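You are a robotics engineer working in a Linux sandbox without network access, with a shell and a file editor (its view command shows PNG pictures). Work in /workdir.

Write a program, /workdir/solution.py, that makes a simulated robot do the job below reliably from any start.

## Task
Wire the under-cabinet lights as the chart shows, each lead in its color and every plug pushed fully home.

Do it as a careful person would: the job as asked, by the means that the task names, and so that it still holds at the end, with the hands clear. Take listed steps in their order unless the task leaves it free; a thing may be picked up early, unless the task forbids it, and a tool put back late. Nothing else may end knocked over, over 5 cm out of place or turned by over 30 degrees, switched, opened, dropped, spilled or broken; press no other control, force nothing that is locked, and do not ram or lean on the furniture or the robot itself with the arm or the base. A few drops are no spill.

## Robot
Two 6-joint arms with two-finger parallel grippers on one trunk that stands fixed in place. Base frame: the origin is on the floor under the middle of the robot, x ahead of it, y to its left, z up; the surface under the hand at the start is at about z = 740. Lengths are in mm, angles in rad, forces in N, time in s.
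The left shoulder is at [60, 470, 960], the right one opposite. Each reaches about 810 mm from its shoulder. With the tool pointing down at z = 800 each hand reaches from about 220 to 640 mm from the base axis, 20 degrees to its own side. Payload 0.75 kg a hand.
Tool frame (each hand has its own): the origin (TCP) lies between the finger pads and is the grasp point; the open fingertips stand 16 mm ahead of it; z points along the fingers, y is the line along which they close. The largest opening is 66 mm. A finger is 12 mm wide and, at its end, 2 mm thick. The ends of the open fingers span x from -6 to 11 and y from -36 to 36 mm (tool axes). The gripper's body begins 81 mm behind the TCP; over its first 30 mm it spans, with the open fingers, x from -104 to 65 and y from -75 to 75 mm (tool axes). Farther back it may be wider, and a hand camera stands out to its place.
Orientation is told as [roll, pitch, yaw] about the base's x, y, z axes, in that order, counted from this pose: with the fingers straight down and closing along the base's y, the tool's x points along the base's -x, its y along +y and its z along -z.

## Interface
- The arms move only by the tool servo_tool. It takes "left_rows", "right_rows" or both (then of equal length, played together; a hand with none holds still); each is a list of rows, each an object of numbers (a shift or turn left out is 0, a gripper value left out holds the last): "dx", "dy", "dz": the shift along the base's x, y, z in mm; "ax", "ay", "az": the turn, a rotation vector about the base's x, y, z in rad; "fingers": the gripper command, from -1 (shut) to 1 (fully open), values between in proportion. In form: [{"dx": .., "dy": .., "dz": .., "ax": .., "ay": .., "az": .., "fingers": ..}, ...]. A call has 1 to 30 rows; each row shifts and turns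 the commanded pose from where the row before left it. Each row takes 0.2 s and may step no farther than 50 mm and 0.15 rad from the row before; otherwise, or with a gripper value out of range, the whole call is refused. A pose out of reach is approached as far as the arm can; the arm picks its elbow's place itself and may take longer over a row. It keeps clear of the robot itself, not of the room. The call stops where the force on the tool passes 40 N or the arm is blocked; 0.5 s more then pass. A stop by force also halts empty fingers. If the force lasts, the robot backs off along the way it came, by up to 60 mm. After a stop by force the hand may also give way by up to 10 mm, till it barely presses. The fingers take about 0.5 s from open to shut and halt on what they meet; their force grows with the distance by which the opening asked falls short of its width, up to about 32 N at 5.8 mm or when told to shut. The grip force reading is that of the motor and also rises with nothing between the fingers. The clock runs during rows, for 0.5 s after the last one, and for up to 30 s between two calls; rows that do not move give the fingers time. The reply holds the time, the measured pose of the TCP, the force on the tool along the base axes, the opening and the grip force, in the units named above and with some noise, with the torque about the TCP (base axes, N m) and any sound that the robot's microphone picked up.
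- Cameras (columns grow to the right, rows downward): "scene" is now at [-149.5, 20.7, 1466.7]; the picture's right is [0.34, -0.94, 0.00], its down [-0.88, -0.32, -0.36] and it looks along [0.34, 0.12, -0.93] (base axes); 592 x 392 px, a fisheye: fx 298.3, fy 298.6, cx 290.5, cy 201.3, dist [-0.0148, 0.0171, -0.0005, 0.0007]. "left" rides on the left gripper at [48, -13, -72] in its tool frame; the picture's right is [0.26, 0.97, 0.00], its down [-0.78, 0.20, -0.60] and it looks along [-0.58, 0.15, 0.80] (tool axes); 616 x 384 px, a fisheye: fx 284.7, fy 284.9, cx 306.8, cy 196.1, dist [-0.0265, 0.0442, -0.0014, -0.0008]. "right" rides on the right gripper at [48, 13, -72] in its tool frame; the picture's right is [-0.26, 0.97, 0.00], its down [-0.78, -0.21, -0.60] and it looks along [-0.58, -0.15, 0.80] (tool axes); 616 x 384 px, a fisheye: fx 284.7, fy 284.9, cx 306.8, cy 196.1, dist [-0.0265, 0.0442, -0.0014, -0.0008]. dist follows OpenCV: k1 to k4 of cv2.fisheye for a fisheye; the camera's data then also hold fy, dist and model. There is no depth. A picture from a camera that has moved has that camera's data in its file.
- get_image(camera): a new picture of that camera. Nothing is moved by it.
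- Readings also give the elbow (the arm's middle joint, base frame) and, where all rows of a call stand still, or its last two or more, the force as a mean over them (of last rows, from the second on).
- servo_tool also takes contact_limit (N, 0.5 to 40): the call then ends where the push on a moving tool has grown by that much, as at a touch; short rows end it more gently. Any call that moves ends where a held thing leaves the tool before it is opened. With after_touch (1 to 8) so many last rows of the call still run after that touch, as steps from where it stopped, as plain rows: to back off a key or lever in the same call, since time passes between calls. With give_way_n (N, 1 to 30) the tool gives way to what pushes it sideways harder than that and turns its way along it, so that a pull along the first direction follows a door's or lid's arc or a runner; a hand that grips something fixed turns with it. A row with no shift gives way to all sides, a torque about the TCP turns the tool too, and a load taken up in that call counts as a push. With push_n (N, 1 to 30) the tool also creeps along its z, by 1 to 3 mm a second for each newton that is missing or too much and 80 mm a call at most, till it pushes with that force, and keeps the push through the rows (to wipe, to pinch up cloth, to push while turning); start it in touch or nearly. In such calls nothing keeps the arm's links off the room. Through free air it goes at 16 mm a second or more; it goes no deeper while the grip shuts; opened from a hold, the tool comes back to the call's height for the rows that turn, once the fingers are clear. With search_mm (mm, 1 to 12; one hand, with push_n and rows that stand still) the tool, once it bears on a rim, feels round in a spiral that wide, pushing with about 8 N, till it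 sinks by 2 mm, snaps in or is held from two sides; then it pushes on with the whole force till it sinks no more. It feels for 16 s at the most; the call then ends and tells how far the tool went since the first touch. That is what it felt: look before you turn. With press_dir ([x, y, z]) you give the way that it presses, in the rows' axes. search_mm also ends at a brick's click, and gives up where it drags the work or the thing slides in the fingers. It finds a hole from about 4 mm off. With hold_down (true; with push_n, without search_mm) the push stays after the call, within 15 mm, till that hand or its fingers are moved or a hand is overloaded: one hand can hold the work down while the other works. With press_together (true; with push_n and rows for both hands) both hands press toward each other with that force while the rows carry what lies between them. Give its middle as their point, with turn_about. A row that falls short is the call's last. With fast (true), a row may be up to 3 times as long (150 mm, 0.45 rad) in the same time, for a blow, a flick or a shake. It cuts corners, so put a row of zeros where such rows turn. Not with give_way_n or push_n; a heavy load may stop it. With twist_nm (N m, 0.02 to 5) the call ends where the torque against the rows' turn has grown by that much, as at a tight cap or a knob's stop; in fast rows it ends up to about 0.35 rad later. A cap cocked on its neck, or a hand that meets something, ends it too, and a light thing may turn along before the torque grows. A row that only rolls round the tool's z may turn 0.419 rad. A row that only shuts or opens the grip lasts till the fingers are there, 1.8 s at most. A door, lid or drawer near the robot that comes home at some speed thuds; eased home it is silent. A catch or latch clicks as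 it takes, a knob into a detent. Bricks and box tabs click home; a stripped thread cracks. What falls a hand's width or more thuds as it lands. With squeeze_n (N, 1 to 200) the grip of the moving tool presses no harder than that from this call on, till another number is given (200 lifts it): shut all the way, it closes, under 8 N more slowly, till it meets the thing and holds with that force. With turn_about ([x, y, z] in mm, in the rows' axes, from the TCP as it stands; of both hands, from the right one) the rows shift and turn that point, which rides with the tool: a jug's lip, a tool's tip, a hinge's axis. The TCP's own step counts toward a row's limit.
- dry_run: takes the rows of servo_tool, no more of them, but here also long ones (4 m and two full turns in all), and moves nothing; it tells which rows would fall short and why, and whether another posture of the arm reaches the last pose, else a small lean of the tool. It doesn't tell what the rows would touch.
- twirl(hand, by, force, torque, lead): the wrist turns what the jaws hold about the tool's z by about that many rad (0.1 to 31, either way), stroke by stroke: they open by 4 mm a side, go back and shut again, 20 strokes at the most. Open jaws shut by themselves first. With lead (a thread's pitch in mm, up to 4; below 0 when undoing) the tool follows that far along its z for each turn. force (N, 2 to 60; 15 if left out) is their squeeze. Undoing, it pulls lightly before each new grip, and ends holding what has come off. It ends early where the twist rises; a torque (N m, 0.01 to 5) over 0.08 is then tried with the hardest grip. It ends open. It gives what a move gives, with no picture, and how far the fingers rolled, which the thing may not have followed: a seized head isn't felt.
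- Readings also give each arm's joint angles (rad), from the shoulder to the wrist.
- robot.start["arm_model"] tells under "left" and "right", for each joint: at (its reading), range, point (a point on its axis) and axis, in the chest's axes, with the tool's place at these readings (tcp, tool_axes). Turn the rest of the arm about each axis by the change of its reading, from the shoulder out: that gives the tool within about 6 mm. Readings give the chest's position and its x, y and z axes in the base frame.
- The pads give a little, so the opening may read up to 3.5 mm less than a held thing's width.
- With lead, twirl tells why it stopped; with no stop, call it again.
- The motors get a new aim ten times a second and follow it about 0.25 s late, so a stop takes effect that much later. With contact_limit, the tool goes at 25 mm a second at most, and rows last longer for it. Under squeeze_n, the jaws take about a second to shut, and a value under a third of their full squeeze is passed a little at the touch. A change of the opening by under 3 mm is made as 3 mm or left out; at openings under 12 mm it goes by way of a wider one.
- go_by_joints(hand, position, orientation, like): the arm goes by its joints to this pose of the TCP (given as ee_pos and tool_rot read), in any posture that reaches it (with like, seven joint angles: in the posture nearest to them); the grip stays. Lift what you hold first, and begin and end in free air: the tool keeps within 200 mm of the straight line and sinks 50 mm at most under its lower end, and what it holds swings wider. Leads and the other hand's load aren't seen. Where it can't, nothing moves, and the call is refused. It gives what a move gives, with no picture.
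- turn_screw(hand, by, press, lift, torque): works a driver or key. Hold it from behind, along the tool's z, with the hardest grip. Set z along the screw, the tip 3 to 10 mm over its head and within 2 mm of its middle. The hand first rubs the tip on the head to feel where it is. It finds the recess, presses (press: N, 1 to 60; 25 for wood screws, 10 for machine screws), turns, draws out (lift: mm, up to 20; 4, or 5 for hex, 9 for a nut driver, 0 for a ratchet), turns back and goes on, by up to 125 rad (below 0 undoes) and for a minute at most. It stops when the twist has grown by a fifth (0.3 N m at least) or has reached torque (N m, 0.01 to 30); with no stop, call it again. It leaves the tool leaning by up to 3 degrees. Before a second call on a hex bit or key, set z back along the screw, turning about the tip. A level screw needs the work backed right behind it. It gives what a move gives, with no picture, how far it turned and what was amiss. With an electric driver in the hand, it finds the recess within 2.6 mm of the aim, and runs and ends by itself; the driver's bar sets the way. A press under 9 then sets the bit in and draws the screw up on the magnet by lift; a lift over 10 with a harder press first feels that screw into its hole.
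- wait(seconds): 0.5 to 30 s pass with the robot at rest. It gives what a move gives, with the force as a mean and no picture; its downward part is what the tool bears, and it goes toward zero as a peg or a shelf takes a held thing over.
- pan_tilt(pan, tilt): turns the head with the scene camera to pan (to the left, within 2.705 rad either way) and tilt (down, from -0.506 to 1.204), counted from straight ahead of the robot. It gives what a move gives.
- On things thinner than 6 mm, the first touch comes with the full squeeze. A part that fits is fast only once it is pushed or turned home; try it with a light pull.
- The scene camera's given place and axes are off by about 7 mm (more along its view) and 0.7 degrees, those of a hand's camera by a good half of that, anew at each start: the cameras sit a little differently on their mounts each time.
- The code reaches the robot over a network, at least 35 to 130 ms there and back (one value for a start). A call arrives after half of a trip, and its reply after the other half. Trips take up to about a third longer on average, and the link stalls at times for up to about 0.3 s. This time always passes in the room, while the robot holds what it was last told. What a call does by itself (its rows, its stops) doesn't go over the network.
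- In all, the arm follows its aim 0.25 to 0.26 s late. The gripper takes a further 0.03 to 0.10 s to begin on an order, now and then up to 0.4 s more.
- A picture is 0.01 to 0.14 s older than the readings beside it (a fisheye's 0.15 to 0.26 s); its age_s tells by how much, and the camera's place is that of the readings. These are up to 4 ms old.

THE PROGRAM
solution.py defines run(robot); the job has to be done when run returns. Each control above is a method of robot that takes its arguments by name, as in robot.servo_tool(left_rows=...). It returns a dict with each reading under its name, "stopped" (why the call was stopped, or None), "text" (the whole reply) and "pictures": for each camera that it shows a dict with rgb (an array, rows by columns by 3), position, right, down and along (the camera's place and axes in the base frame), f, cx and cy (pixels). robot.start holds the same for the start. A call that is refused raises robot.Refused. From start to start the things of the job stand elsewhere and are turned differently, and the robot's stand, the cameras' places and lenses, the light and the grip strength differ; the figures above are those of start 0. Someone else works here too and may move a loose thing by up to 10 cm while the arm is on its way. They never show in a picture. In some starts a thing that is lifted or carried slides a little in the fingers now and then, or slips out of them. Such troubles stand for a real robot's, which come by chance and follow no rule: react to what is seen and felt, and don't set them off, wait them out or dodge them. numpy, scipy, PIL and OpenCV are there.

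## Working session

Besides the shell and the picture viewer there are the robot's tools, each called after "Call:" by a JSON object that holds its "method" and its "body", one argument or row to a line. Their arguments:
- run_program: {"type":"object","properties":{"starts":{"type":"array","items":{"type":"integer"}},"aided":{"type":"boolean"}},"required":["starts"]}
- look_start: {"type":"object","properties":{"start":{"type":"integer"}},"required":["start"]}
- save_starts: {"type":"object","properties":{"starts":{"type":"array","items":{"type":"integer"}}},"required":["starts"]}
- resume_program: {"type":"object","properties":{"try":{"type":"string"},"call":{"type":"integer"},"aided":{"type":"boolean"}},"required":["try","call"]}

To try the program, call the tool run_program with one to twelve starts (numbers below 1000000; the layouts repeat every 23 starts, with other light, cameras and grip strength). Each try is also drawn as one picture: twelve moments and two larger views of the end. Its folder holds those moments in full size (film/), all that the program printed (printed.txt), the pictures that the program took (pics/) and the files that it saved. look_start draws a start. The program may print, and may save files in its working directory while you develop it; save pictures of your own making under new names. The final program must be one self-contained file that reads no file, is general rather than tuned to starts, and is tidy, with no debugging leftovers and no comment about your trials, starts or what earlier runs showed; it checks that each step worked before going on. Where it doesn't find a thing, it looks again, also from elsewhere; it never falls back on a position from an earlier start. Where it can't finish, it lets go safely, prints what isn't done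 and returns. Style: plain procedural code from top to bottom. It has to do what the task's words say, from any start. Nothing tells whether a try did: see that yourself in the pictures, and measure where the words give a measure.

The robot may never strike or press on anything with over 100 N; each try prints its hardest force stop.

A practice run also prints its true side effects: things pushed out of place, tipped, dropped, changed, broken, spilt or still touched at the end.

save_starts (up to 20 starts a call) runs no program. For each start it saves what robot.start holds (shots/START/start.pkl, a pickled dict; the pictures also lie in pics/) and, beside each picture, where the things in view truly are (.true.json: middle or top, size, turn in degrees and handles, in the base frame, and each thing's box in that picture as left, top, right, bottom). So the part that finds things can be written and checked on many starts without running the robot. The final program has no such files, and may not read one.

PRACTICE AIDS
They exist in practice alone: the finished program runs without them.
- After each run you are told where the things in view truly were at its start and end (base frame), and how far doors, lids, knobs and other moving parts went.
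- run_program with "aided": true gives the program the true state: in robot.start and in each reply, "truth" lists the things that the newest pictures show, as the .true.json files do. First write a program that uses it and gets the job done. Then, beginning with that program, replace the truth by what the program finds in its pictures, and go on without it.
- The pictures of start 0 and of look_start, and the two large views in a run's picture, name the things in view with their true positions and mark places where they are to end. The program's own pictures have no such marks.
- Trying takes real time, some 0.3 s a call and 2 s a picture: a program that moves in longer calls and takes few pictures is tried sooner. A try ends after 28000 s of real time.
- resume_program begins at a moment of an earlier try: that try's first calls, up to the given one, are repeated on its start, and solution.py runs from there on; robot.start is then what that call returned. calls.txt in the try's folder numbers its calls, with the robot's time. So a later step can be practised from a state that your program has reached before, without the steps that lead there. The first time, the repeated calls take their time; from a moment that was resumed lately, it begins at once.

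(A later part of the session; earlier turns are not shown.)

```bash
cd /workdir && cat src/50_plug.py src/55_cable.py src/60_plan.py
```

```text
# ---------------------------------------------------------------- plugs
# A plug's frame has its origin in the middle of its body and x along its pin.

def plug_model(colour):
    step = np.ones(3) * (1 if colour == "black" else -1)
    edges = box_edges([-BODY, -7, -7], [BODY, 7, 7], 1.7, 2.0, lambda outward: (step, 1.0))
    for side in (1, -1):
        edges.append(edge([BODY + 4, 0, 0], [PIN_TIP - 2, 0, 0], [0, side, 0], -np.ones(3), 1.0, 2.0, 0.0, 0.6))
        edges += [edge([-BODY - back, 0, 0], [-BODY - back - 1, 0, 0], [0, side, 0], step, 1.0, 4.5 - 0.15 * back, 0.0, 0.7)
                  for back in (2, 4, 6, 8, 10)]
    edges.append(edge([PIN_TIP - 2, -0.5, 0], [PIN_TIP - 2, 0.5, 0], [1, 0, 0], -np.ones(3), 0.5, 2.0, 0.0, 0.6))
    return np.vstack(edges)


PLUGS = {colour: plug_model(colour) for colour in ("black", "white")}
PLUG_SOLID = np.vstack([corners((-BODY, BODY), (-7, 7), (-7, 7)), corners((-BODY - 14, PIN_TIP), (-3, 3), (-3, 3))])
PLAN_CORNER, PLAN_SHAPE = np.array([-420.0, -470.0]), (430, 1060)


def plug_outline(colour, pose):
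    """The edges that stand out against the background, of a plug with this pose in the camera's frame."""
    model = PLUGS[colour]
    rim = model[:, :3] + model[:, 6:9] * model[:, 9:10]
    x, y, z = (rim[:, None] + unit(rim - inverse(pose)[:3, 3])[:, None] * np.arange(-30, 30, 1.5)[:, None]).T
    body = (np.abs(x) < BODY - 0.6) & (np.maximum(np.abs(y), np.abs(z)) < 6.2)
    sleeve = (-BODY - 20 < x) & (x < -BODY) & (np.hypot(y, z) < 3.9 + 0.15 * (x + BODY))
    return model[~(body | sleeve).any(0)]


def lying(state):
    """The pose of a plug on the bench from x, y, heading and, if given, its lift, roll and pitch."""
    x, y, heading, lift, roll, pitch = np.r_[state, np.zeros(6 - len(state))]
    return posed([x, y, BENCH + 7 + lift], heading, roll, pitch)


def bench_view(picture):
    """Adds views from above, a pixel to the mm: what is seen, and how much lighter or darker it is than its surround."""
    def plan(image):
        return plan_view(picture, picture["camera"], image, PLAN_CORNER, PLAN_SHAPE, 1.0, BENCH + 2)
    rows, columns = np.indices(PLAN_SHAPE)
    eye = picture["camera"][:3, 3]
    steep = np.hypot(rows + PLAN_CORNER[0] - eye[0], columns + PLAN_CORNER[1] - eye[1]) < 1.7 * (eye[2] - BENCH)
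    seen = (plan(picture["free"]) > 0.99) & steep
    shade = np.log(plan(picture["smooth"]) @ np.float32([0, 0.5, 0.5]) + 8)
    picture["seen"] = cv2.erode(seen.astype(np.uint8), np.ones((3, 3))).astype(np.float32)
    for colour, sign in (("white", 1), ("black", -1)):
        level = sign * shade
        for kind, size in (("thin", 11), ("thick", 31)):
            ground = cv2.dilate(cv2.erode(np.where(seen, level, np.float32(9)), np.ones((size, size))), np.ones((size, size)))
            picture[colour, kind] = np.clip(level - ground, 0, None) * picture["seen"]
    return picture


def plug_near(picture, colour, spot):
    """The pose in which a plug lying within a few mm of the spot best suits the picture's edges, and how well."""
    view, model = inverse(picture["camera"]), PLUGS[colour]
    shifts = corners(np.arange(-9, 10, 1.5), np.arange(-9, 10, 1.5), [0])
    flow = project(picture, apply(view, shifts + [*spot, BENCH + 7])) - project(picture, apply(view, [*spot, BENCH + 7]))
    grey, options = np.log(picture["smooth"].mean(2) + 8), []
    for heading in np.arange(24) * np.pi / 12:
        rows, _, pixels, normal = seen_edges(picture, model, view @ lying([*spot, heading]), picture["free"])
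        if len(rows) > 20:
            step = sample(grey, (pixels + 1.7 * normal) + flow[:, None]) - sample(grey, (pixels - 1.7 * normal) + flow[:, None])
            score = np.clip(step * np.sign(rows[:, 11]) / 0.35, -1, 1) @ rows[:, 14]
            options.append((score.max(), np.r_[spot + shifts[score.argmax(), :2], heading]))
    starts = [state for _, state in sorted(options, key=lambda option: -option[0])[:2]]
    starts += [state + [0, 0, np.pi] for state in starts[:1]]
    fits = [fit(picture, model, lambda state: view @ lying(state), start, np.diag([4, 4, 0.2]) ** 2, picture["free"], reaches=(3, 2, 1.5))
            for start in starts]
    return max(fits, key=lambda result: result[2], default=(None, None, 0.0, 0.0))


def loose_plugs(pictures, colour):
    """The plugs of a colour that lie on the bench, the clearest first."""
    sightings = []
    for picture in pictures:
        depth = cv2.GaussianBlur(cv2.distanceTransform((picture[colour, "thick"] > 0.4).astype(np.uint8), cv2.DIST_L2, 5), (0, 0), 2)
        eye = picture["camera"][:3, 3]
        for peak in np.argwhere((depth > 4.2) & (depth == cv2.dilate(depth, np.ones((13, 13))))):
            spot = eye[:2] + (PLAN_CORNER + peak - eye[:2]) * (1 - 5 / (eye[2] - BENCH))
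            if BENCH_NEAR - 15 < spot[0] < -8 and BENCH_RIGHT - 15 < spot[1] < BENCH_LEFT + 15:
                state, _, found, share = plug_near(picture, colour, spot)
                if found > 22 and share > 0.5:
                    sightings.append((found * share, state))
    plugs = []
    for worth, state in sorted(sightings, key=lambda sighting: -sighting[0]):
        same = [plug for plug in plugs if np.linalg.norm(plug["state"][:2] - state[:2]) < 12]
        if same:
            same[0]["views"].append((worth, state))
        else:
            plugs.append({"colour": colour, "state": state, "worth": worth, "views": [(worth, state)]})
    return plugs


# ---------------------------------------------------------------- cords

CORD_LENGTH, CORD_STEP = 320.0, 8.0
LEVELS = BENCH + 2 + 3.0 * np.arange(-5, 17)


def cord_evidence(pictures, colour):
    """For each level and each place of the plan, how much the pictures that see it show a cord there (0 to 1)."""
    shown, seen = np.full((2, len(LEVELS), *PLAN_SHAPE), 0.01, np.float32)
    for picture in pictures:
        eye = picture["camera"][:3, 3] - [*PLAN_CORNER, BENCH + 2]
        ridge = cv2.GaussianBlur(np.clip(picture[colour, "thin"] / 0.5, 0, 1), (0, 0), 1.0)
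        for index, level in enumerate(LEVELS):
            scale = 1 - (level - BENCH - 2) / eye[2]
            warp = np.array([[scale, 0, eye[1] * (1 - scale)], [0, scale, eye[0] * (1 - scale)]])
            shown[index] += cv2.warpAffine(ridge, warp, PLAN_SHAPE[::-1])
            seen[index] += cv2.warpAffine(picture["seen"], warp, PLAN_SHAPE[::-1])
    return shown / (seen + 0.02)


def follow_cord(evidence, plug):
    """The likeliest courses of the half of a cord next to a plug: their points, last headings and scores."""
    tail = apply(plug, [-BODY - 12, 0, 0])
    turns, climbs = corners(np.arange(-6, 7) * 0.06, (-1, 0, 1)).T
    begin = corners((-1.5, 0, 1.5), (-0.1, 0, 0.1))
    points = (tail + begin[:, :1] * plug[:3, 1])[:, None]
    heading = np.arctan2(-plug[1, 0], -plug[0, 0]) + begin[:, 1]
    score, bend = np.zeros((2, len(begin)))
    for _ in range(round(CORD_LENGTH / 2 / CORD_STEP)):
        course = heading[:, None] + turns
        run = np.sqrt(CORD_STEP ** 2 - (3 * climbs) ** 2)
        steps = np.stack([run * np.cos(course - turns / 2), run * np.sin(course - turns / 2), 3 * climbs + 0 * course], -1)
        gain = score[:, None] - 1.5 * turns ** 2 - 4 * (turns - bend[:, None]) ** 2 - 0.04 * np.abs(climbs)
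        for share in (0.5, 1.0):
            ends = points[:, -1:] + share * steps
            cell = np.round((ends - [*PLAN_CORNER, LEVELS[0]]) / [1, 1, 3]).astype(int).clip(0, [*np.subtract(PLAN_SHAPE, 1), len(LEVELS) - 1])
            gain += 0.5 * evidence[cell[..., 2], cell[..., 0], cell[..., 1]]
        gain -= 0.004 * np.abs(ends[..., 2] - BENCH - 2) + 0.5 * ((ends[..., 2] < BENCH) & (ends[..., 0] > BENCH_NEAR))
        order = np.argsort(-gain, axis=None)[:6000]
        keys = np.c_[cell.reshape(-1, 3)[order] // [3, 3, 2], np.floor(course.ravel()[order] / 0.15)] @ [1e9, 1e6, 1e4, 1]
        parent, choice = np.unravel_index(order[np.sort(np.unique(keys, return_index=True)[1])[:500]], gain.shape)
        points = np.concatenate([points[parent], ends[parent, choice][:, None]], 1)
        heading, bend, score = course[parent, choice], turns[choice], gain[parent, choice]
    return points, heading, score


def join_cord(first, second):
    """The best cord made of two halves: its mean score a step, and its points."""
    (points, heading, score), (other_points, other_heading, other_score) = first, second
    gap = other_points[None, :, -1] - points[:, None, -1]
    kink = wrapped(other_heading[None] + np.pi - heading[:, None])
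    cos, sin = np.cos(heading[:, None] + kink / 2), np.sin(heading[:, None] + kink / 2)
    along, across = gap[..., 0] * cos + gap[..., 1] * sin, gap[..., 1] * cos - gap[..., 0] * sin
    steps = 2 * (points.shape[1] - 1)
    total = (score[:, None] + other_score[None] - ((along + steps * CORD_STEP - CORD_LENGTH) / 8) ** 2 - (across / 3) ** 2
             - (gap[..., 2] / 6) ** 2 - (kink / (0.3 + np.abs(along) / 40)) ** 2)
    one, other = np.unravel_index(total.argmax(), total.shape)
    return total[one, other] / steps, np.vstack([points[one], other_points[other][::-1]])


def pairings(cords, count, taken=frozenset()):
    """All sets of up to count cords that share no plug."""
    yield []
    for index, cord in enumerate(cords if count else []):
        if not taken & cord["plugs"]:
            for rest in pairings(cords[index + 1:], count - 1, taken | cord["plugs"]):
                yield [cord] + rest


def open_leads(rig, pictures, evidence, colour):
    """The leads of a colour that have a loose plug. Each has a margin: by how much it beats any other reading of the bench."""
    pairs = [pair for other, *pair in CHART if other == colour and not all(end in rig["plugged"] for end in pair)]
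    fixed = [end for pair in pairs for end in pair if end in rig["plugged"]]
    ends = [(end, rig["plugged"][end], 1.0) for end in fixed]
    for index, plug in enumerate(loose_plugs(pictures, colour)[:2 * len(pairs) + 3] if pairs else []):
        trust = min(0.0, plug["worth"] - 30) / 120
        ends += [(index, lying(plug["state"]), trust), (index, lying(plug["state"] + [0, 0, np.pi]), trust - 0.1)]
    cords = []
    for one, other in itertools.combinations([end + (follow_cord(evidence, end[1]),) for end in ends], 2):
        if one[0] != other[0] and other[0] not in fixed:
            score, points = join_cord(one[3], other[3])
            place, bonus = rig["mates"].get(one[0], (0, 0))
            score += one[2] + other[2] - 0.25 + bonus * (np.linalg.norm(other[1][:3, 3] - place) < 12)
            if score > (one[0] in fixed):
                cords.append({"colour": colour, "plugs": {one[0], other[0]}, "socket": one[0] if one[0] in fixed else None,
                              "ends": [one[1], other[1]], "points": points, "score": score})
    readings = sorted(pairings(sorted(cords, key=lambda cord: -cord["score"])[:25], len(pairs)), key=total_score, reverse=True)
    for lead in readings[0]:
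        rival = next(leads for leads in readings if all(other["plugs"] != lead["plugs"] for other in leads))
        lead["margin"] = total_score(readings[0]) - total_score(rival)
    return readings[0]


def total_score(leads):
    return sum(lead["score"] for lead in leads)


def read_bench(rig, pictures):
    """The leads that have a loose plug, and the cords of those that are plugged in at both ends."""
    leads, cords = [], []
    for colour in ("black", "white"):
        evidence = cord_evidence(pictures, colour)
        leads += open_leads(rig, pictures, evidence, colour)
        for other, *pair in CHART:
            if other == colour and all(end in rig["plugged"] for end in pair):
                cords.append(join_cord(*[follow_cord(evidence, rig["plugged"][end]) for end in pair])[1])
    trace("bench", "b", rig, leads, cords)
    return leads, cords


def things_around(plug, leads, cords):
    """Balls, as x, y, z and radius, that stand for all that lies on the bench but this plug and the start of its cord."""
    balls = []
    for points, ends in [(lead["points"], lead["ends"]) for lead in leads] + [(cord, []) for cord in cords]:
        if any(end is plug for end in ends):
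            points = points[6:] if ends[0] is plug else points[:-6]
        balls += [np.c_[np.linspace(points[:-1], points[1:], 3, endpoint=False).reshape(-1, 3), np.full(3 * len(points) - 3, 2.0)]]
        balls += [np.c_[apply(end, corners((-20, -9, 0, 9, 19), [0], [0])), (4, 8, 8, 8, 3)] for end in ends if end is not plug]
    return np.vstack(balls)


# ---------------------------------------------------------------- choosing hand and grip

WIDE, NARROW = 28.0, 21.0  # openings of the fingers round a plug
PITCHES, ROLLS = np.radians([8, 14, 20, 26, 32]), np.radians([-8, 0, 8, 16, 24, 32])


def socket_frame(end):
    return frame([0, DEVICES[end[0]][3][end[1]], 0])


def home_pose(end, roll=0.0, gap=BODY - PIN_TIP):
    """A plug's pose with its pin's tip so far before a socket; fully home unless the gap is given."""
    return socket_frame(end) @ posed([-PIN_TIP - gap, 0, 0], 0, roll)


def grip(pitch, along=0.0):
    """The tool's pose in a plug's frame: leaning back by pitch, its lowest corner 2.5 mm above the plug's underside."""
    pose = posed([along, 0, 0], 0, 0, pitch) @ frame([0, 0, 0], TOOL_DOWN) @ frame([-3.0, 0, -11.0])
    return shifted(pose, UP * (-4.5 - apply(pose, [8.1, 0, 16])[2]))


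def parked(rig, hand):
    return rig["base"] @ frame([260, 440 * SIDE[hand], 935], TOOL_DOWN)


def hand_points(hand, width):
    fingers = [np.linspace(on_finger(start, side, width), on_finger(end, side, width), 14)
               for side in (1, -1) for start, end in (((8, 3, 16), (20, 24, -38)), ((-1.5, 2, 16), (-27, 8, -57)), ((-1.5, 3, 16), (-19, 27, -57)))]
    return np.vstack(fingers + [corners((-104, -50, 0, 65), (-75, 0, 75), (-81, -111)), corners((30, 68), (-20, 20), (-58,)) - [0, 13 * SIDE[hand], 0]])


def room_around(rig, hand, tool, width, own=None):
    """The least distance between the hand and the devices, the plugs in them and, the fingertips apart, the bench."""
    points = apply(tool, hand_points(hand, width))
    boxes = [([0, -316, BENCH], [DEVICE_DEPTH, 442, DEVICE_TOP]), ([8, -302, BENCH], [DEVICE_DEPTH, 167, DEVICE_TOP + 10])]
    boxes += [(pose[:3, 3] - [BODY + 12, 8, 8], pose[:3, 3] + [BODY, 8, 8]) for end, pose in rig["plugged"].items() if end != own]
    room = min(np.maximum(np.subtract(low, points), points - high).max(1).min() for low, high in boxes)
    return min(room, points[-32:, 2].min() - BENCH - 8)


def strain(rig, hand, tool, width, own=None):
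    """How awkward a pose of the tool is: near full reach, with the wrist straight, or close to things."""
    room = room_around(rig, hand, tool, width, own)
    if room < 0.5:
        return np.inf
    joints, short = joints_for(rig, hand, tool, rig[hand]["rest"])
    limits = rig[hand]["limits"]
    if short > 1 or joints[2] < 0.3 or (np.minimum(joints - limits[:, 0], limits[:, 1] - joints) < 0.08).any():
        return np.inf
    return (max(0, 1.1 - joints[2]) / 0.3) ** 2 + (max(0, 0.4 - joints[4]) / 0.2) ** 2 + (max(0, 5 - room) / 2) ** 2


def best_roll(rig, hand, end, held):
    """The cost and the roll about the pin with which a hand, holding a plug so, best brings it home."""
    return min((strain(rig, hand, home_pose(end, roll) @ inverse(held), NARROW, end) + (roll / 0.25) ** 2, roll)
               for roll in -SIDE[hand] * ROLLS)


def clutter(tool, width, things):
    """How much other plugs and cords lie under or between the open fingers."""
    x, y, z = apply(inverse(tool), things[:, :3]).T
    height = np.maximum(16 - z, 0)
    room = np.max([-1.5 - 0.35 * height - x, x - 8.1 - 0.21 * height, np.abs(y) - width / 2 - 2.7 - 0.1 * height], 0) - things[:, 3]
    return (np.clip(6 - room.min(), 0, 12) / 2) ** 2


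def grips(rig, plug, things, places, widths=(WIDE, NARROW)):
    """The ways to take a plug at these places along it, the best first: cost, hand, pitch, place and opening."""
    options = []
    for pitch, along, width in itertools.product(PITCHES, places, widths):
        tool = plug @ grip(pitch, along)
        cost = clutter(tool, width, things) + ((pitch - 0.35) / 0.15) ** 2 + abs(along) / 8 + 2 * (width < WIDE)
        options += [(cost + strain(rig, hand, tool, width), hand, pitch, along, width) for hand in SIDE]
    return sorted(option for option in options if option[0] < np.inf)


def plan_insertion(rig, plug, end, things, places=(0, -5, 3), widths=(WIDE, NARROW)):
    """The best grip for taking a plug straight to a socket; its cost includes the push."""
    best = (np.inf,)
    for cost, hand, pitch, along, width in grips(rig, plug, things, places, widths):
        if cost < best[0]:
            best = min(best, (cost + best_roll(rig, hand, end, inverse(grip(pitch, along)))[0], hand, pitch, along, width))
    return best


def plan_relay(rig, plug, end, things, anchor):
    """The cost, the grip and the free place for moving a plug aside, so that it can go to its socket from there."""
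    spots = []
    for x, y in corners(np.arange(-230, -70, 20), np.arange(BENCH_RIGHT + 50, BENCH_LEFT - 50, 20)):
        spot, way = lying([x, y, 0]), np.hypot(x - plug[0, 3], y - plug[1, 3])
        if way > 35 and (anchor is None or 90 < np.linalg.norm(spot[:3, 3] - anchor) < 0.8 * CORD_LENGTH):
            room = min((np.linalg.norm(things[:, :2] - [x + along, y], axis=1) - things[:, 3]).min() for along in (-15, 0, 15))
            spots.append(((max(0, 28 - room) / 5) ** 2 + way / 50 + abs(y - socket_frame(end)[1, 3]) / 150 + (x < -170), x, y))
    options, ways = [(np.inf, None, None)], grips(rig, plug, things, (0, 9, -10, -20, -30, -40))
    ways = [way for hand in SIDE for way in [way for way in ways if way[1] == hand][:2]]
    for cost, x, y in sorted(spots)[:60]:
        spot = lying([x, y, 0])
        there = min(((way[0] + strain(rig, way[1], spot @ grip(*way[2:4]), way[4]), way) for way in ways), default=(np.inf,))
        if cost + there[0] < options[0][0]:
            options.append((cost + there[0] + plan_insertion(rig, spot, end, things, [0], [WIDE])[0], there[1], spot))
            options.sort(key=lambda option: option[0])
    return options[0]
```

```bash
cd /workdir && cat src/70_act.py src/80_main.py; cat dbg.py; cat exp7.py
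```

```text
# ---------------------------------------------------------------- taking a plug and pushing it home

def opening(width):
    return width / 33 - 1


def park(rig, hand):
    tool, goal = true_tool(rig, hand), parked(rig, hand)
    if off_by(rig, hand, goal) > 30:
        move(rig, hand, shifted(tool, [min(0, -60 - tool[0, 3]), 0, max(0, 100 - tool[2, 3])]), goal, step=40, fingers=1.0)


def survey(rig, shift=0.0):
    """Pictures of the whole bench from above; each hand begins in the middle, where it sees most of the rail."""
    pictures, middle = [], rig["base"][1, 3]
    x = max(255 + rig["base"][0, 3], -255) + abs(shift) / 2
    for hand, last in (("left", BENCH_LEFT - 80), ("right", BENCH_RIGHT + 70)):
        park(rig, "right" if hand == "left" else "left")
        first = middle + 45 * SIDE[hand]
        for y in np.linspace(first, last, int(abs(last - first) / 150) + 2) + shift:
            move(rig, hand, posed([x, y, 160], 0, 0, -0.2) @ frame([0, 0, 0], TOOL_DOWN), step=40, fingers=1.0)
            picture = look(rig, hand)
            if rig[hand]["located"] and rig[hand]["mount"] is not None:
                pictures.append(bench_view(picture))
    return pictures


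def plug_on_bench(picture, colour, plug, leeway):
    """The pose of a plug that lies within about leeway mm of this one, or None. It lies flat unless it clearly doesn't."""
    view, results = inverse(picture["camera"]), []
    flat = lying([*plug[:2, 3], np.arctan2(plug[1, 0], plug[0, 0])])
    for prior, tilt in ((flat, [0.25, 0.02, 0.004]), (shifted(plug, UP), [2.5, 0.2, 0.1])):
        state, _, found, share = search(picture, plug_outline(colour, view @ prior), lambda state: view @ prior @ offset(state), np.zeros(6),
                                        np.diag([leeway, leeway, *tilt, 0.08]) ** 2, picture["free"], 22, 3)
        results.append((prior @ offset(state), found, share))
    pose, found, share = results[int(results[1][2] > results[0][2] + 0.12 and results[1][0][2, 3] > BENCH + 7)]
    trace("sight", "s", None, pose, results, found, share, colour)
    return pose if found > 18 and share > 0.45 else None


def sight_held(rig, hand, colour, held):
    """The pose of the plug in the fingers: as before unless the picture shows that it has slid; None if it is lost."""
    picture, view = look(rig, hand, held), inverse(rig[hand]["mount"])
    mask = without(picture, picture["inside"], view, gripper_solids(rig["reply"][hand + "_width"]), 1)
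    model = plug_outline(colour, view @ held)

    def place(state):
        return view @ held @ offset(state)
    still = fit(picture, model, place, np.zeros(6), np.diag([0.3, 0.3, 0.3, 0.01, 0.006, 0.01]) ** 2, mask, reaches=(3, 2, 1.5))
    slid = search(picture, model, place, np.zeros(6), np.diag([4, 0.4, 3, 0.01, 0.12, 0.01]) ** 2, mask, 25, 4)
    trace("held", hand, rig, held, (still, slid), colour)
    if not holding(rig, hand):
        return None
    if slid[3] < max(0.5, still[3] + 0.22):
        return held
    return held @ offset(slid[0])


def holding(rig, hand):
    return 10 < rig["reply"][hand + "_width"] < 14.5


def levelled(plug):
    """The plug's pose without its roll: the fingers square it up as they shut."""
    return posed(plug[:3, 3], np.arctan2(plug[1, 0], plug[0, 0]), 0, np.arcsin(plug[2, 0]))


def shut_on(rig, hand, plug, tool):
    """Brings the open fingers down round a plug and shuts them. Returns the plug's pose in the tool's frame."""
    settle(rig, hand, tool @ frame([0, 0, -16]), 2.5, 2, step=8)
    for _ in range(3):
        if move(rig, hand, tool, step=5, learn=0) or off_by(rig, hand, tool) < 2.2:
            break
        rig[hand]["aim"] = shifted(rig[hand]["aim"], 0.6 * difference(true_tool(rig, hand), tool)[:3].clip(-4, 4))
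    trace("down", hand, rig, difference(tool, true_tool(rig, hand)))
    held = inverse(true_tool(rig, hand)) @ plug
    set_fingers(rig, hand, 0)
    trace("shut", hand, rig, rig["reply"][hand + "_width"])
    return frame(held[:3, 3] * [1, 0, 1], squared(np.c_[held[:3, 0] * [1, 0, 1], [0, 1, 0], held[:3, 2] * [1, 0, 1]]))


def take(rig, colour, plug, way, things):
    """Grips a plug on the bench and lifts it. Returns its pose in the tool's frame, or None if that fails."""
    _, hand, pitch, along, width = way
    park(rig, "right" if hand == "left" else "left")
    for height, leeway in ((52, 4), (21, 2)):
        over = levelled(plug) @ grip(pitch, along) @ frame([0, 0, -height])
        ways = [shifted(over, UP * 40), over] if height > 30 else [over]
        if move(rig, hand, *ways, fingers=opening(44 if height > 30 else width)):
            return None
        seen = plug_on_bench(look(rig, hand), colour, plug, leeway)
        if seen is None and height > 30:
            return None
        plug = plug if seen is None else seen
    held = shut_on(rig, hand, levelled(plug), levelled(plug) @ grip(pitch, along))
    if along > -BODY and not holding(rig, hand):
        let_go(rig, hand, width)
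        return None
    # A cord that lies over the plug's nose is shed by drawing the plug back from under it.
    tool, (x, y, _) = true_tool(rig, hand), apply(inverse(plug), things[:, :3]).T
    back = np.max(np.where((x > along) & (x < PIN_TIP + 2) & (np.abs(y) < 10), PIN_TIP + 12 - x, 0)) * -plug[:3, 0]
    trace("back", hand, rig, np.linalg.norm(back))
    move(rig, hand, shifted(tool, back + UP * 3), shifted(tool, back + UP * 35), step=10)
    return held


def let_go(rig, hand, width):
    set_fingers(rig, hand, width)
    move(rig, hand, true_tool(rig, hand) @ frame([0, 0, -45]), step=12, learn=1.0)


def carry(rig, hand, goal):
    """Takes what is held over the things on the bench and down to the goal; False if something holds it back."""
    tool = true_tool(rig, hand)
    return not move(rig, hand, shifted(tool, UP * max(0, 30 - tool[2, 3])), shifted(goal, UP * max(0, 35 - goal[2, 3])), goal, step=20)


def lay_down(rig, hand, spot, held):
    goal = shifted(spot, UP * 2) @ inverse(held)
    if not carry(rig, hand, shifted(goal, UP * 15)):
        goal = shifted(true_tool(rig, hand), UP * (goal - true_tool(rig, hand))[2, 3])
    move(rig, hand, goal, step=5, learn=0)
    let_go(rig, hand, WIDE)


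def pin_place(rig, hand, end, held):
    """Where the held plug's pin ends, from the mouth of the socket."""
    return apply(inverse(socket_frame(end)) @ true_tool(rig, hand) @ held, [PIN_TIP, 0, 0])


def push_home(rig, hand, end, roll, held):
    """Pushes the plug straight ahead, ever harder, till it snaps in. Returns False where its pin stands beside the hole."""
    rig["heard"], stops, entered = "", 0, True
    for force in (5, 10, 14, 18, 22, 26, 30):
        depth = np.clip(pin_place(rig, hand, end, held)[0] + 1.5 - force / 20, 1.5, PIN_TIP - BODY)
        stopped = press(rig, hand, home_pose(end, roll, -depth) @ inverse(held), np.array([force, 0, 0]), held[:3, 3])
        pin, stops = pin_place(rig, hand, end, held), stops + bool(stopped)
        trace("push", hand, rig, force, pin, rig["reply"][hand + "_contact_force"])
        entered = "snap" in rig["heard"] or (np.linalg.norm(pin[1:]) < 2.5 and (force < 10 or pin[0] > 2.3))
        if "snap" in rig["heard"] or not entered or not holding(rig, hand) or stops == 3:
            break
    # After a stop the hand gives way, so a plug that snapped in just then is pressed against its device once more.
    if "snap" in rig["heard"] and stopped:
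        press(rig, hand, home_pose(end, roll) @ inverse(held), np.array([12, 0, 0]), held[:3, 3])
        trace("push", hand, rig, 12, pin_place(rig, hand, end, held), rig["reply"][hand + "_contact_force"])
    ease_off(rig, hand)
    trace("eased", hand, rig, pin_place(rig, hand, end, held))
    return entered


def plug_in(rig, hand, colour, end, roll, held):
    """Lines the held plug up with a socket and pushes it in; False if its pin does not get into the hole."""
    if not carry(rig, hand, home_pose(end, roll, 26) @ inverse(held)):
        return False
    for attempt, aside in enumerate(([0, 0], [0, 0], [0, -1.3], [0, 1.3])):
        for gap in (26, 12):
            if (attempt or gap < 20) and move(rig, hand, home_pose(end, roll, gap) @ inverse(held), step=8):
                return False
            held = sight_held(rig, hand, colour, held)
            if held is None or strain(rig, hand, home_pose(end, roll) @ inverse(held), 14, end) == np.inf:
                return False
        aimed = held @ frame([0, *aside])
        for gap in (8, 3.5) * 4:
            move(rig, hand, home_pose(end, roll, gap) @ inverse(aimed), step=8)
            if gap < 5 and np.linalg.norm(pin_place(rig, hand, end, aimed)[1:]) < 0.9:
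                break
        trace("aimed", hand, rig, pin_place(rig, hand, end, aimed))
        move(rig, hand, home_pose(end, roll, -2) @ inverse(aimed), step=8, learn=0)
        if push_home(rig, hand, end, roll, aimed):
            return True
    return False


def depth_at(rig, hand, colour, end, roll):
    """How far the plug that the hand's camera sees in a socket stands out of its place; None if it sees none."""
    picture = look(rig, hand)
    view, (right, left, shade, _) = inverse(picture["camera"]), DEVICES[end[0]]
    mask, model = picture["free"], plug_outline(colour, view @ home_pose(end, roll))
    if colour == "black" and sum(shade) < 200:
        mask = without(picture, mask, view, [corners((0, DEVICE_DEPTH), (right, left), (DEVICE_BOTTOM, DEVICE_TOP))], 2)
    results = [fit(picture, model, lambda state: view @ home_pose(end, roll) @ offset(state), np.r_[-out, np.zeros(5)],
                   np.diag([1.0, 0.7, 0.5, 0.15, 0.02, 0.02]) ** 2, mask, reaches=(4, 3, 2, 1.5)) for out in (0, 4.5)]
    state, _, found, share = results[int(results[1][3] > results[0][3] + 0.05)]
    trace("socket", hand, rig, end, *[(r[0][:3], round(r[2]), round(r[3], 2)) for r in results])
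    return -state[0] if found > 8 and share > 0.5 else None


def check(rig, colour, end):
    """Looks whether a plug is home, and pushes it on if it is only partly in. One that is gone counts as loose again."""
    roll = np.arcsin(rig["plugged"][end][2, 1])
    _, hand, pitch = min((strain(rig, hand, home_pose(end, roll) @ grip(pitch), NARROW, end) + ((pitch - 0.35) / 0.15) ** 2, hand, pitch)
                         for hand in SIDE for pitch in PITCHES)
    park(rig, "right" if hand == "left" else "left")
    there = False
    for view in ([-8, 0, -55], [-20, 8, -70], [5, -8, -60], [-8, 0, -50]):
        tool, goal = true_tool(rig, hand), home_pose(end, roll) @ grip(pitch) @ frame(view)
        move(rig, hand, shifted(tool, UP * max(0, 60 - tool[2, 3])), shifted(goal, UP * 10), goal, fingers=1.0)
        out = depth_at(rig, hand, colour, end, roll)
        there = there or out is not None
        if out is not None and out < 2.4:
            return True
        if out is not None:
            plug = home_pose(end, roll) @ frame([-out, 0, 0])
            move(rig, hand, plug @ grip(pitch) @ frame([0, 0, -25]), fingers=opening(NARROW + 3))
            look(rig, hand)
            held = shut_on(rig, hand, plug, plug @ grip(pitch))
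            if holding(rig, hand):
                push_home(rig, hand, end, roll, held)
            let_go(rig, hand, NARROW)
    if not there:
        del rig["plugged"][end]
    return False


def transfer(rig, lead, plug, end, things, aside):
    """Brings one plug to its socket. Where it is hard to get at, or aside is set, it is moved to a free place instead."""
    colour, way, spot = lead["colour"], plan_insertion(rig, plug, end, things), None
    if way[0] > 9 or aside:
        relay = plan_relay(rig, plug, end, things, None if lead["socket"] is None else lead["ends"][0][:3, 3])
        if relay[0] + 3 < way[0] or (aside and relay[0] < 20):
            _, way, spot = relay
    trace("plan", "p", rig, end, plug[:3, 3], way, spot)
    held = None if way[0] == np.inf else take(rig, colour, plug, way, things)
    if held is None:
        return
    hand = way[1]
    if spot is None:
        seen = sight_held(rig, hand, colour, held)
        cost, roll = (np.inf, 0) if seen is None else best_roll(rig, hand, end, seen)
        if cost < np.inf and plug_in(rig, hand, colour, end, roll, seen):
            snapped = "snap" in rig["heard"]
            let_go(rig, hand, NARROW)
            rig["plugged"][end] = home_pose(end, roll)
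            mate = lead["ends"][0 if lead["ends"][1] is plug else 1]
            rig["mates"][end] = (mate[:3, 3], min(0.25, lead["margin"]))
            if not snapped:
                check(rig, colour, end)
            trace("done", hand, rig, end, end in rig["plugged"])
            return
        trace("done", hand, rig, end, False)
        if not holding(rig, hand):
            let_go(rig, hand, WIDE)
            return
        move(rig, hand, shifted(true_tool(rig, hand), [-12, 0, 0]), learn=0)
    lay_down(rig, hand, plug if spot is None else spot, held)


# ---------------------------------------------------------------- the job

def middle_of(connection):
    return (socket_frame(connection[1])[:3, 3] + socket_frame(connection[2])[:3, 3]) / 2


def lead_for(rig, connection, leads):
    """The lead that is already plugged in at one end of this connection or, with none, the loose one that lies best for it."""
    if any(end in rig["plugged"] for end in connection[1:]):
        return next((lead for lead in leads if lead["socket"] in connection[1:]), None)
    leads = [lead for lead in leads if lead["colour"] == connection[0] and lead["socket"] is None]
    untouched = [other for other in CHART if other[0] == connection[0] and not any(end in rig["plugged"] for end in other[1:])]

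    def way(pair):
        return np.sum(((pair[1]["ends"][0][:3, 3] + pair[1]["ends"][1][:3, 3]) / 2 - middle_of(pair[0])) ** 2)
    orders = [dict(zip(chosen, leads)) for chosen in itertools.permutations(untouched, min(len(leads), len(untouched))) if connection in chosen]
    return min(orders, key=lambda order: sum(map(way, order.items())), default={}).get(connection)


def first_plug(rig, connection, lead, leads, cords):
    """The plug of a loose lead to take first, and its socket: the cord should not come to lie over the other plug."""
    plugs = sorted(lead["ends"], key=lambda plug: plug[1, 3])
    ends = sorted(connection[1:], key=lambda end: socket_frame(end)[1, 3])

    def cost(side):
        apart = (socket_frame(ends[side])[1, 3] - plugs[1 - side][1, 3]) * (2 * side - 1)
        effort = plan_insertion(rig, plugs[side], ends[side], things_around(plugs[side], leads, cords))[0]
        return (max(0, 70 - apart) / 25) ** 2 + (max(0, apart - 170) / 60) ** 2 + min(12, effort) / 4
    side = min((0, 1), key=cost)
    return plugs[side], ends[side]


def wire(rig, connection):
    """Plugs a lead in at both ends. The bench is looked over anew before each plug is taken."""
    doubts = 0
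    for _ in range(8):
        empty = [end for end in connection[1:] if end not in rig["plugged"]]
        if not empty:
            return
        leads, cords = read_bench(rig, survey(rig, (0, 30, -30)[doubts % 3]))
        lead = lead_for(rig, connection, leads)
        unsure = lead is None or (len(empty) == 1 and lead["margin"] < 0.12)
        doubts = doubts + 1 if unsure else 0
        if lead is None or doubts == 1:
            continue
        plug, end = first_plug(rig, connection, lead, leads, cords) if len(empty) == 2 else (lead["ends"][1], empty[0])
        transfer(rig, lead, plug, end, things_around(plug, leads, cords), aside=doubts in (2, 3))


def find_rail(rig):
    for pan, tilt in ((0, 0.85), (0.2, 0.95), (-0.2, 0.75)):
        rig["robot"].pan_tilt(pan=pan, tilt=tilt)
        rig["robot"].wait(seconds=0.5)
        rail = rail_in_scene(prepared(rig["robot"].get_image(camera="scene")["pictures"]["scene"]))
        if rail is not None:
            return rail
    return None


def run(robot):
    rig = {"robot": robot, "reply": robot.start, "heard": "", "base": np.eye(4), "plugged": {}, "mates": {}}
    for hand in ("right", "left"):
        rig[hand] = new_arm(robot.start, hand)
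        move(rig, hand, parked(rig, hand), step=40, learn=1.0, fingers=1.0)
        rig[hand]["rest"] = rig[hand]["joints"]
    rail = find_rail(rig)
    if rail is None:
        print("Not done: the rail with the devices was not found.")
        return
    rig["base"] = inverse(rail)

    # The splitter is filled from the robot's middle outward, since a hand leans outward to reach the middle.
    def from_middle(connection):
        return min(abs((rail @ socket_frame(end))[1, 3]) + 1000 * (end[0] != "splitter") for end in connection[1:])
    ends = sorted(((end, colour) for colour, *pair in CHART for end in pair), key=lambda item: socket_frame(item[0])[1, 3])
    for _ in range(2):
        for connection in sorted(CHART, key=from_middle):
            wire(rig, connection)
        missing = [" ".join(end) for end, colour in ends if end not in rig["plugged"] or not check(rig, colour, end)]
        if not missing:
            break
    for hand in SIDE:
        park(rig, hand)
    for hand, y in (("left", 250), ("right", -120)):
        move(rig, hand, frame([-50, y, 170], TOOL_DOWN), step=40)
    print("Not done: no plug is home in " + ", ".join(missing) if missing else "All five leads are plugged in.")


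import pickle, copy, time, traceback
LOG = []
np.set_printoptions(precision=1, suppress=True, linewidth=200)
class Spy:
    def __init__(s, robot): s.r = robot; s.start = robot.start; s.Refused = robot.Refused; s.n = 0; SPY.append(s)
    def __getattr__(s, name):
        def call(**k):
            r = getattr(s.r, name)(**k); s.n += 1
            LOG.append(('call', s.n, name, k, {a: b for a, b in r.items() if a not in ('pictures',)}))
            if r.get('stopped'): print('  STOP', s.n, r['stopped'])
            if r.get('heard'): print('  HEARD', s.n, r['heard'])
            return r
        return call
SPY = []
def state(rig): return {h: copy.deepcopy(rig[h]) for h in SIDE if h in rig} | {'base': rig['base'], 'plugged': dict(rig['plugged'])}
def deg(pose): return np.degrees([np.arctan2(pose[1, 0], pose[0, 0]), np.arctan2(pose[2, 1], pose[2, 2]), np.arcsin(pose[2, 0])])
def trace(kind, hand, rig, *a):
    n = SPY[0].n
    if kind == 'look':
        p, found, share, error = a
        d = difference(true_tool(rig, hand, error), true_tool(rig, hand))
        print('    look', n, hand[0], true_tool(rig, hand, error)[:3, 3], '%.0f %.2f' % (found, share), 'jump', d[:3], np.degrees(d[3:]), '' if p['located'] else 'NOT')
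        LOG.append(('look', n, hand, state(rig), error, p['located'], found, share, rig['reply'][hand + '_width'])); return
    if kind == 'move':
        d = difference(a[0], true_tool(rig, hand))
        if np.linalg.norm(d[:3]) > 9: print('    move', n, hand[0], a[0][:3, 3], 'MISS', d[:3], np.degrees(d[3:]), rig[hand]['joints'])
        LOG.append(('move', n, hand, d, a[1], a[2], rig[hand]['joints'], rig[hand]['friction'])); return
    if kind == 'bench':
        print('bench', n, *['%s %s %s %s %.2f m%.2f|' % (l['colour'][0], l['socket'], l['ends'][0][:2, 3].round(), l['ends'][1][:2, 3].round(), l['score'], l['margin']) for l in a[0]])
    elif kind == 'sight': print('  sight', n, a[0][:3, 3], deg(a[0]), 'd', a[1][:3], '%.0f %.2f' % a[2:4])
    elif kind == 'held': print('  held', n, a[0][:3, 3], 'pitch %.1f' % np.degrees(np.arcsin(a[0][2, 0])), *['| %s %s %.0f %.2f' % (r[0][:3], np.degrees(r[0][3:]), r[2], r[3]) for r in a[1]], rig['reply'][hand + '_width'])
    else: print(' ', kind, n, hand[0], *a)
    LOG.append((kind, n, hand) + a)
plain_run = run
def run(robot):
    t = time.time(); c = time.process_time()
    try: plain_run(Spy(robot))
    except Exception: traceback.print_exc(); print(traceback.format_exc())
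    start = {k: v for k, v in robot.start.items() if k != 'pictures'}
    pickle.dump((start, LOG), open('log.pkl', 'wb'))
    print('real %.0f cpu %.0f' % (time.time() - t, time.process_time() - c), '\n' * 3000)
MODE = 'shift'
def press2(rig, hand, goal, force, point):
    arm = rig[hand]
    joints = joints_for(rig, hand, goal, arm["joints"])[0]
    pose, jacobian = forward(arm, joints)
    force = force @ rig["base"][:3, :3]
    way = np.tanh(1000 * (joints - arm['joints'] + np.linalg.lstsq(jacobian, np.r_[unit(force), 0, 0, 0], rcond=1e-4)[0]))
    torques = jacobian.T @ np.r_[force, np.cross(pose[:3, :3] @ point, force)]
    print('   way', way)
    return play(rig, hand, [forward(arm, joints + arm["friction"] * way + torques / STIFFNESS)[0]] * 2)
def tr(rig, hand, tag, held, end):
    r = rig['robot'].get_image(camera=hand)
    T = [t for t in r.get('truth', []) if t['name'] == 'black plug' and abs(t['centre'][1] - 285) < 20]
    print(tag, 'pin', pin_place(rig, hand, end, held), 'deg', deg(true_tool(rig, hand) @ held), 'F', rig['reply'][hand + '_contact_force'], [(t['centre'], t['yaw'], t['tilt']) for t in T], rig['heard'])
def run(robot):
    rig = dict(ST, robot=robot, reply=robot.start, heard='', mates={}); hand = HAND
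    rig['reply'] = robot.wait(seconds=0.5)
    held = EXTRA['held'][0][3]; end = ('driver', 'OUT')
    roll = best_roll(rig, hand, end, held)[1]
    for gap in (8, 3.5) * 4:
        move(rig, hand, home_pose(end, roll, gap) @ inverse(held), step=8)
        if gap < 5 and np.linalg.norm(pin_place(rig, hand, end, held)[1:]) < 0.9: break
    tr(rig, hand, 'aimed', held, end)
    move(rig, hand, home_pose(end, roll, -2) @ inverse(held), step=8, learn=0)
    for force, rock in ((5, 0), (10, 0), (14, 0), (14, -3), (14, 0), (14, 3), (14, 6), (14, 0), (18, 0), (18, 3), (18, 6)):
        depth = np.clip(pin_place(rig, hand, end, held)[0] + 1.5 - force / 20, 1.5, PIN_TIP - BODY + 2)
        goal = home_pose(end, roll, -depth)
        if MODE == 'turn': goal = posed(socket_frame(end)[:3, 3], 0, 0, np.radians(rock)) @ inverse(socket_frame(end)) @ goal
        else: goal = shifted(goal, UP * -0.4 * rock)
        stopped = press2(rig, hand, goal @ inverse(held), np.array([force, 0, 0]), held[:3, 3])
        tr(rig, hand, 'push %d %d' % (force, rock), held, end)
    ease_off(rig, hand); tr(rig, hand, 'eased', held, end)
    set_fingers(rig, hand, 21); tr(rig, hand, 'open', held, end)
```

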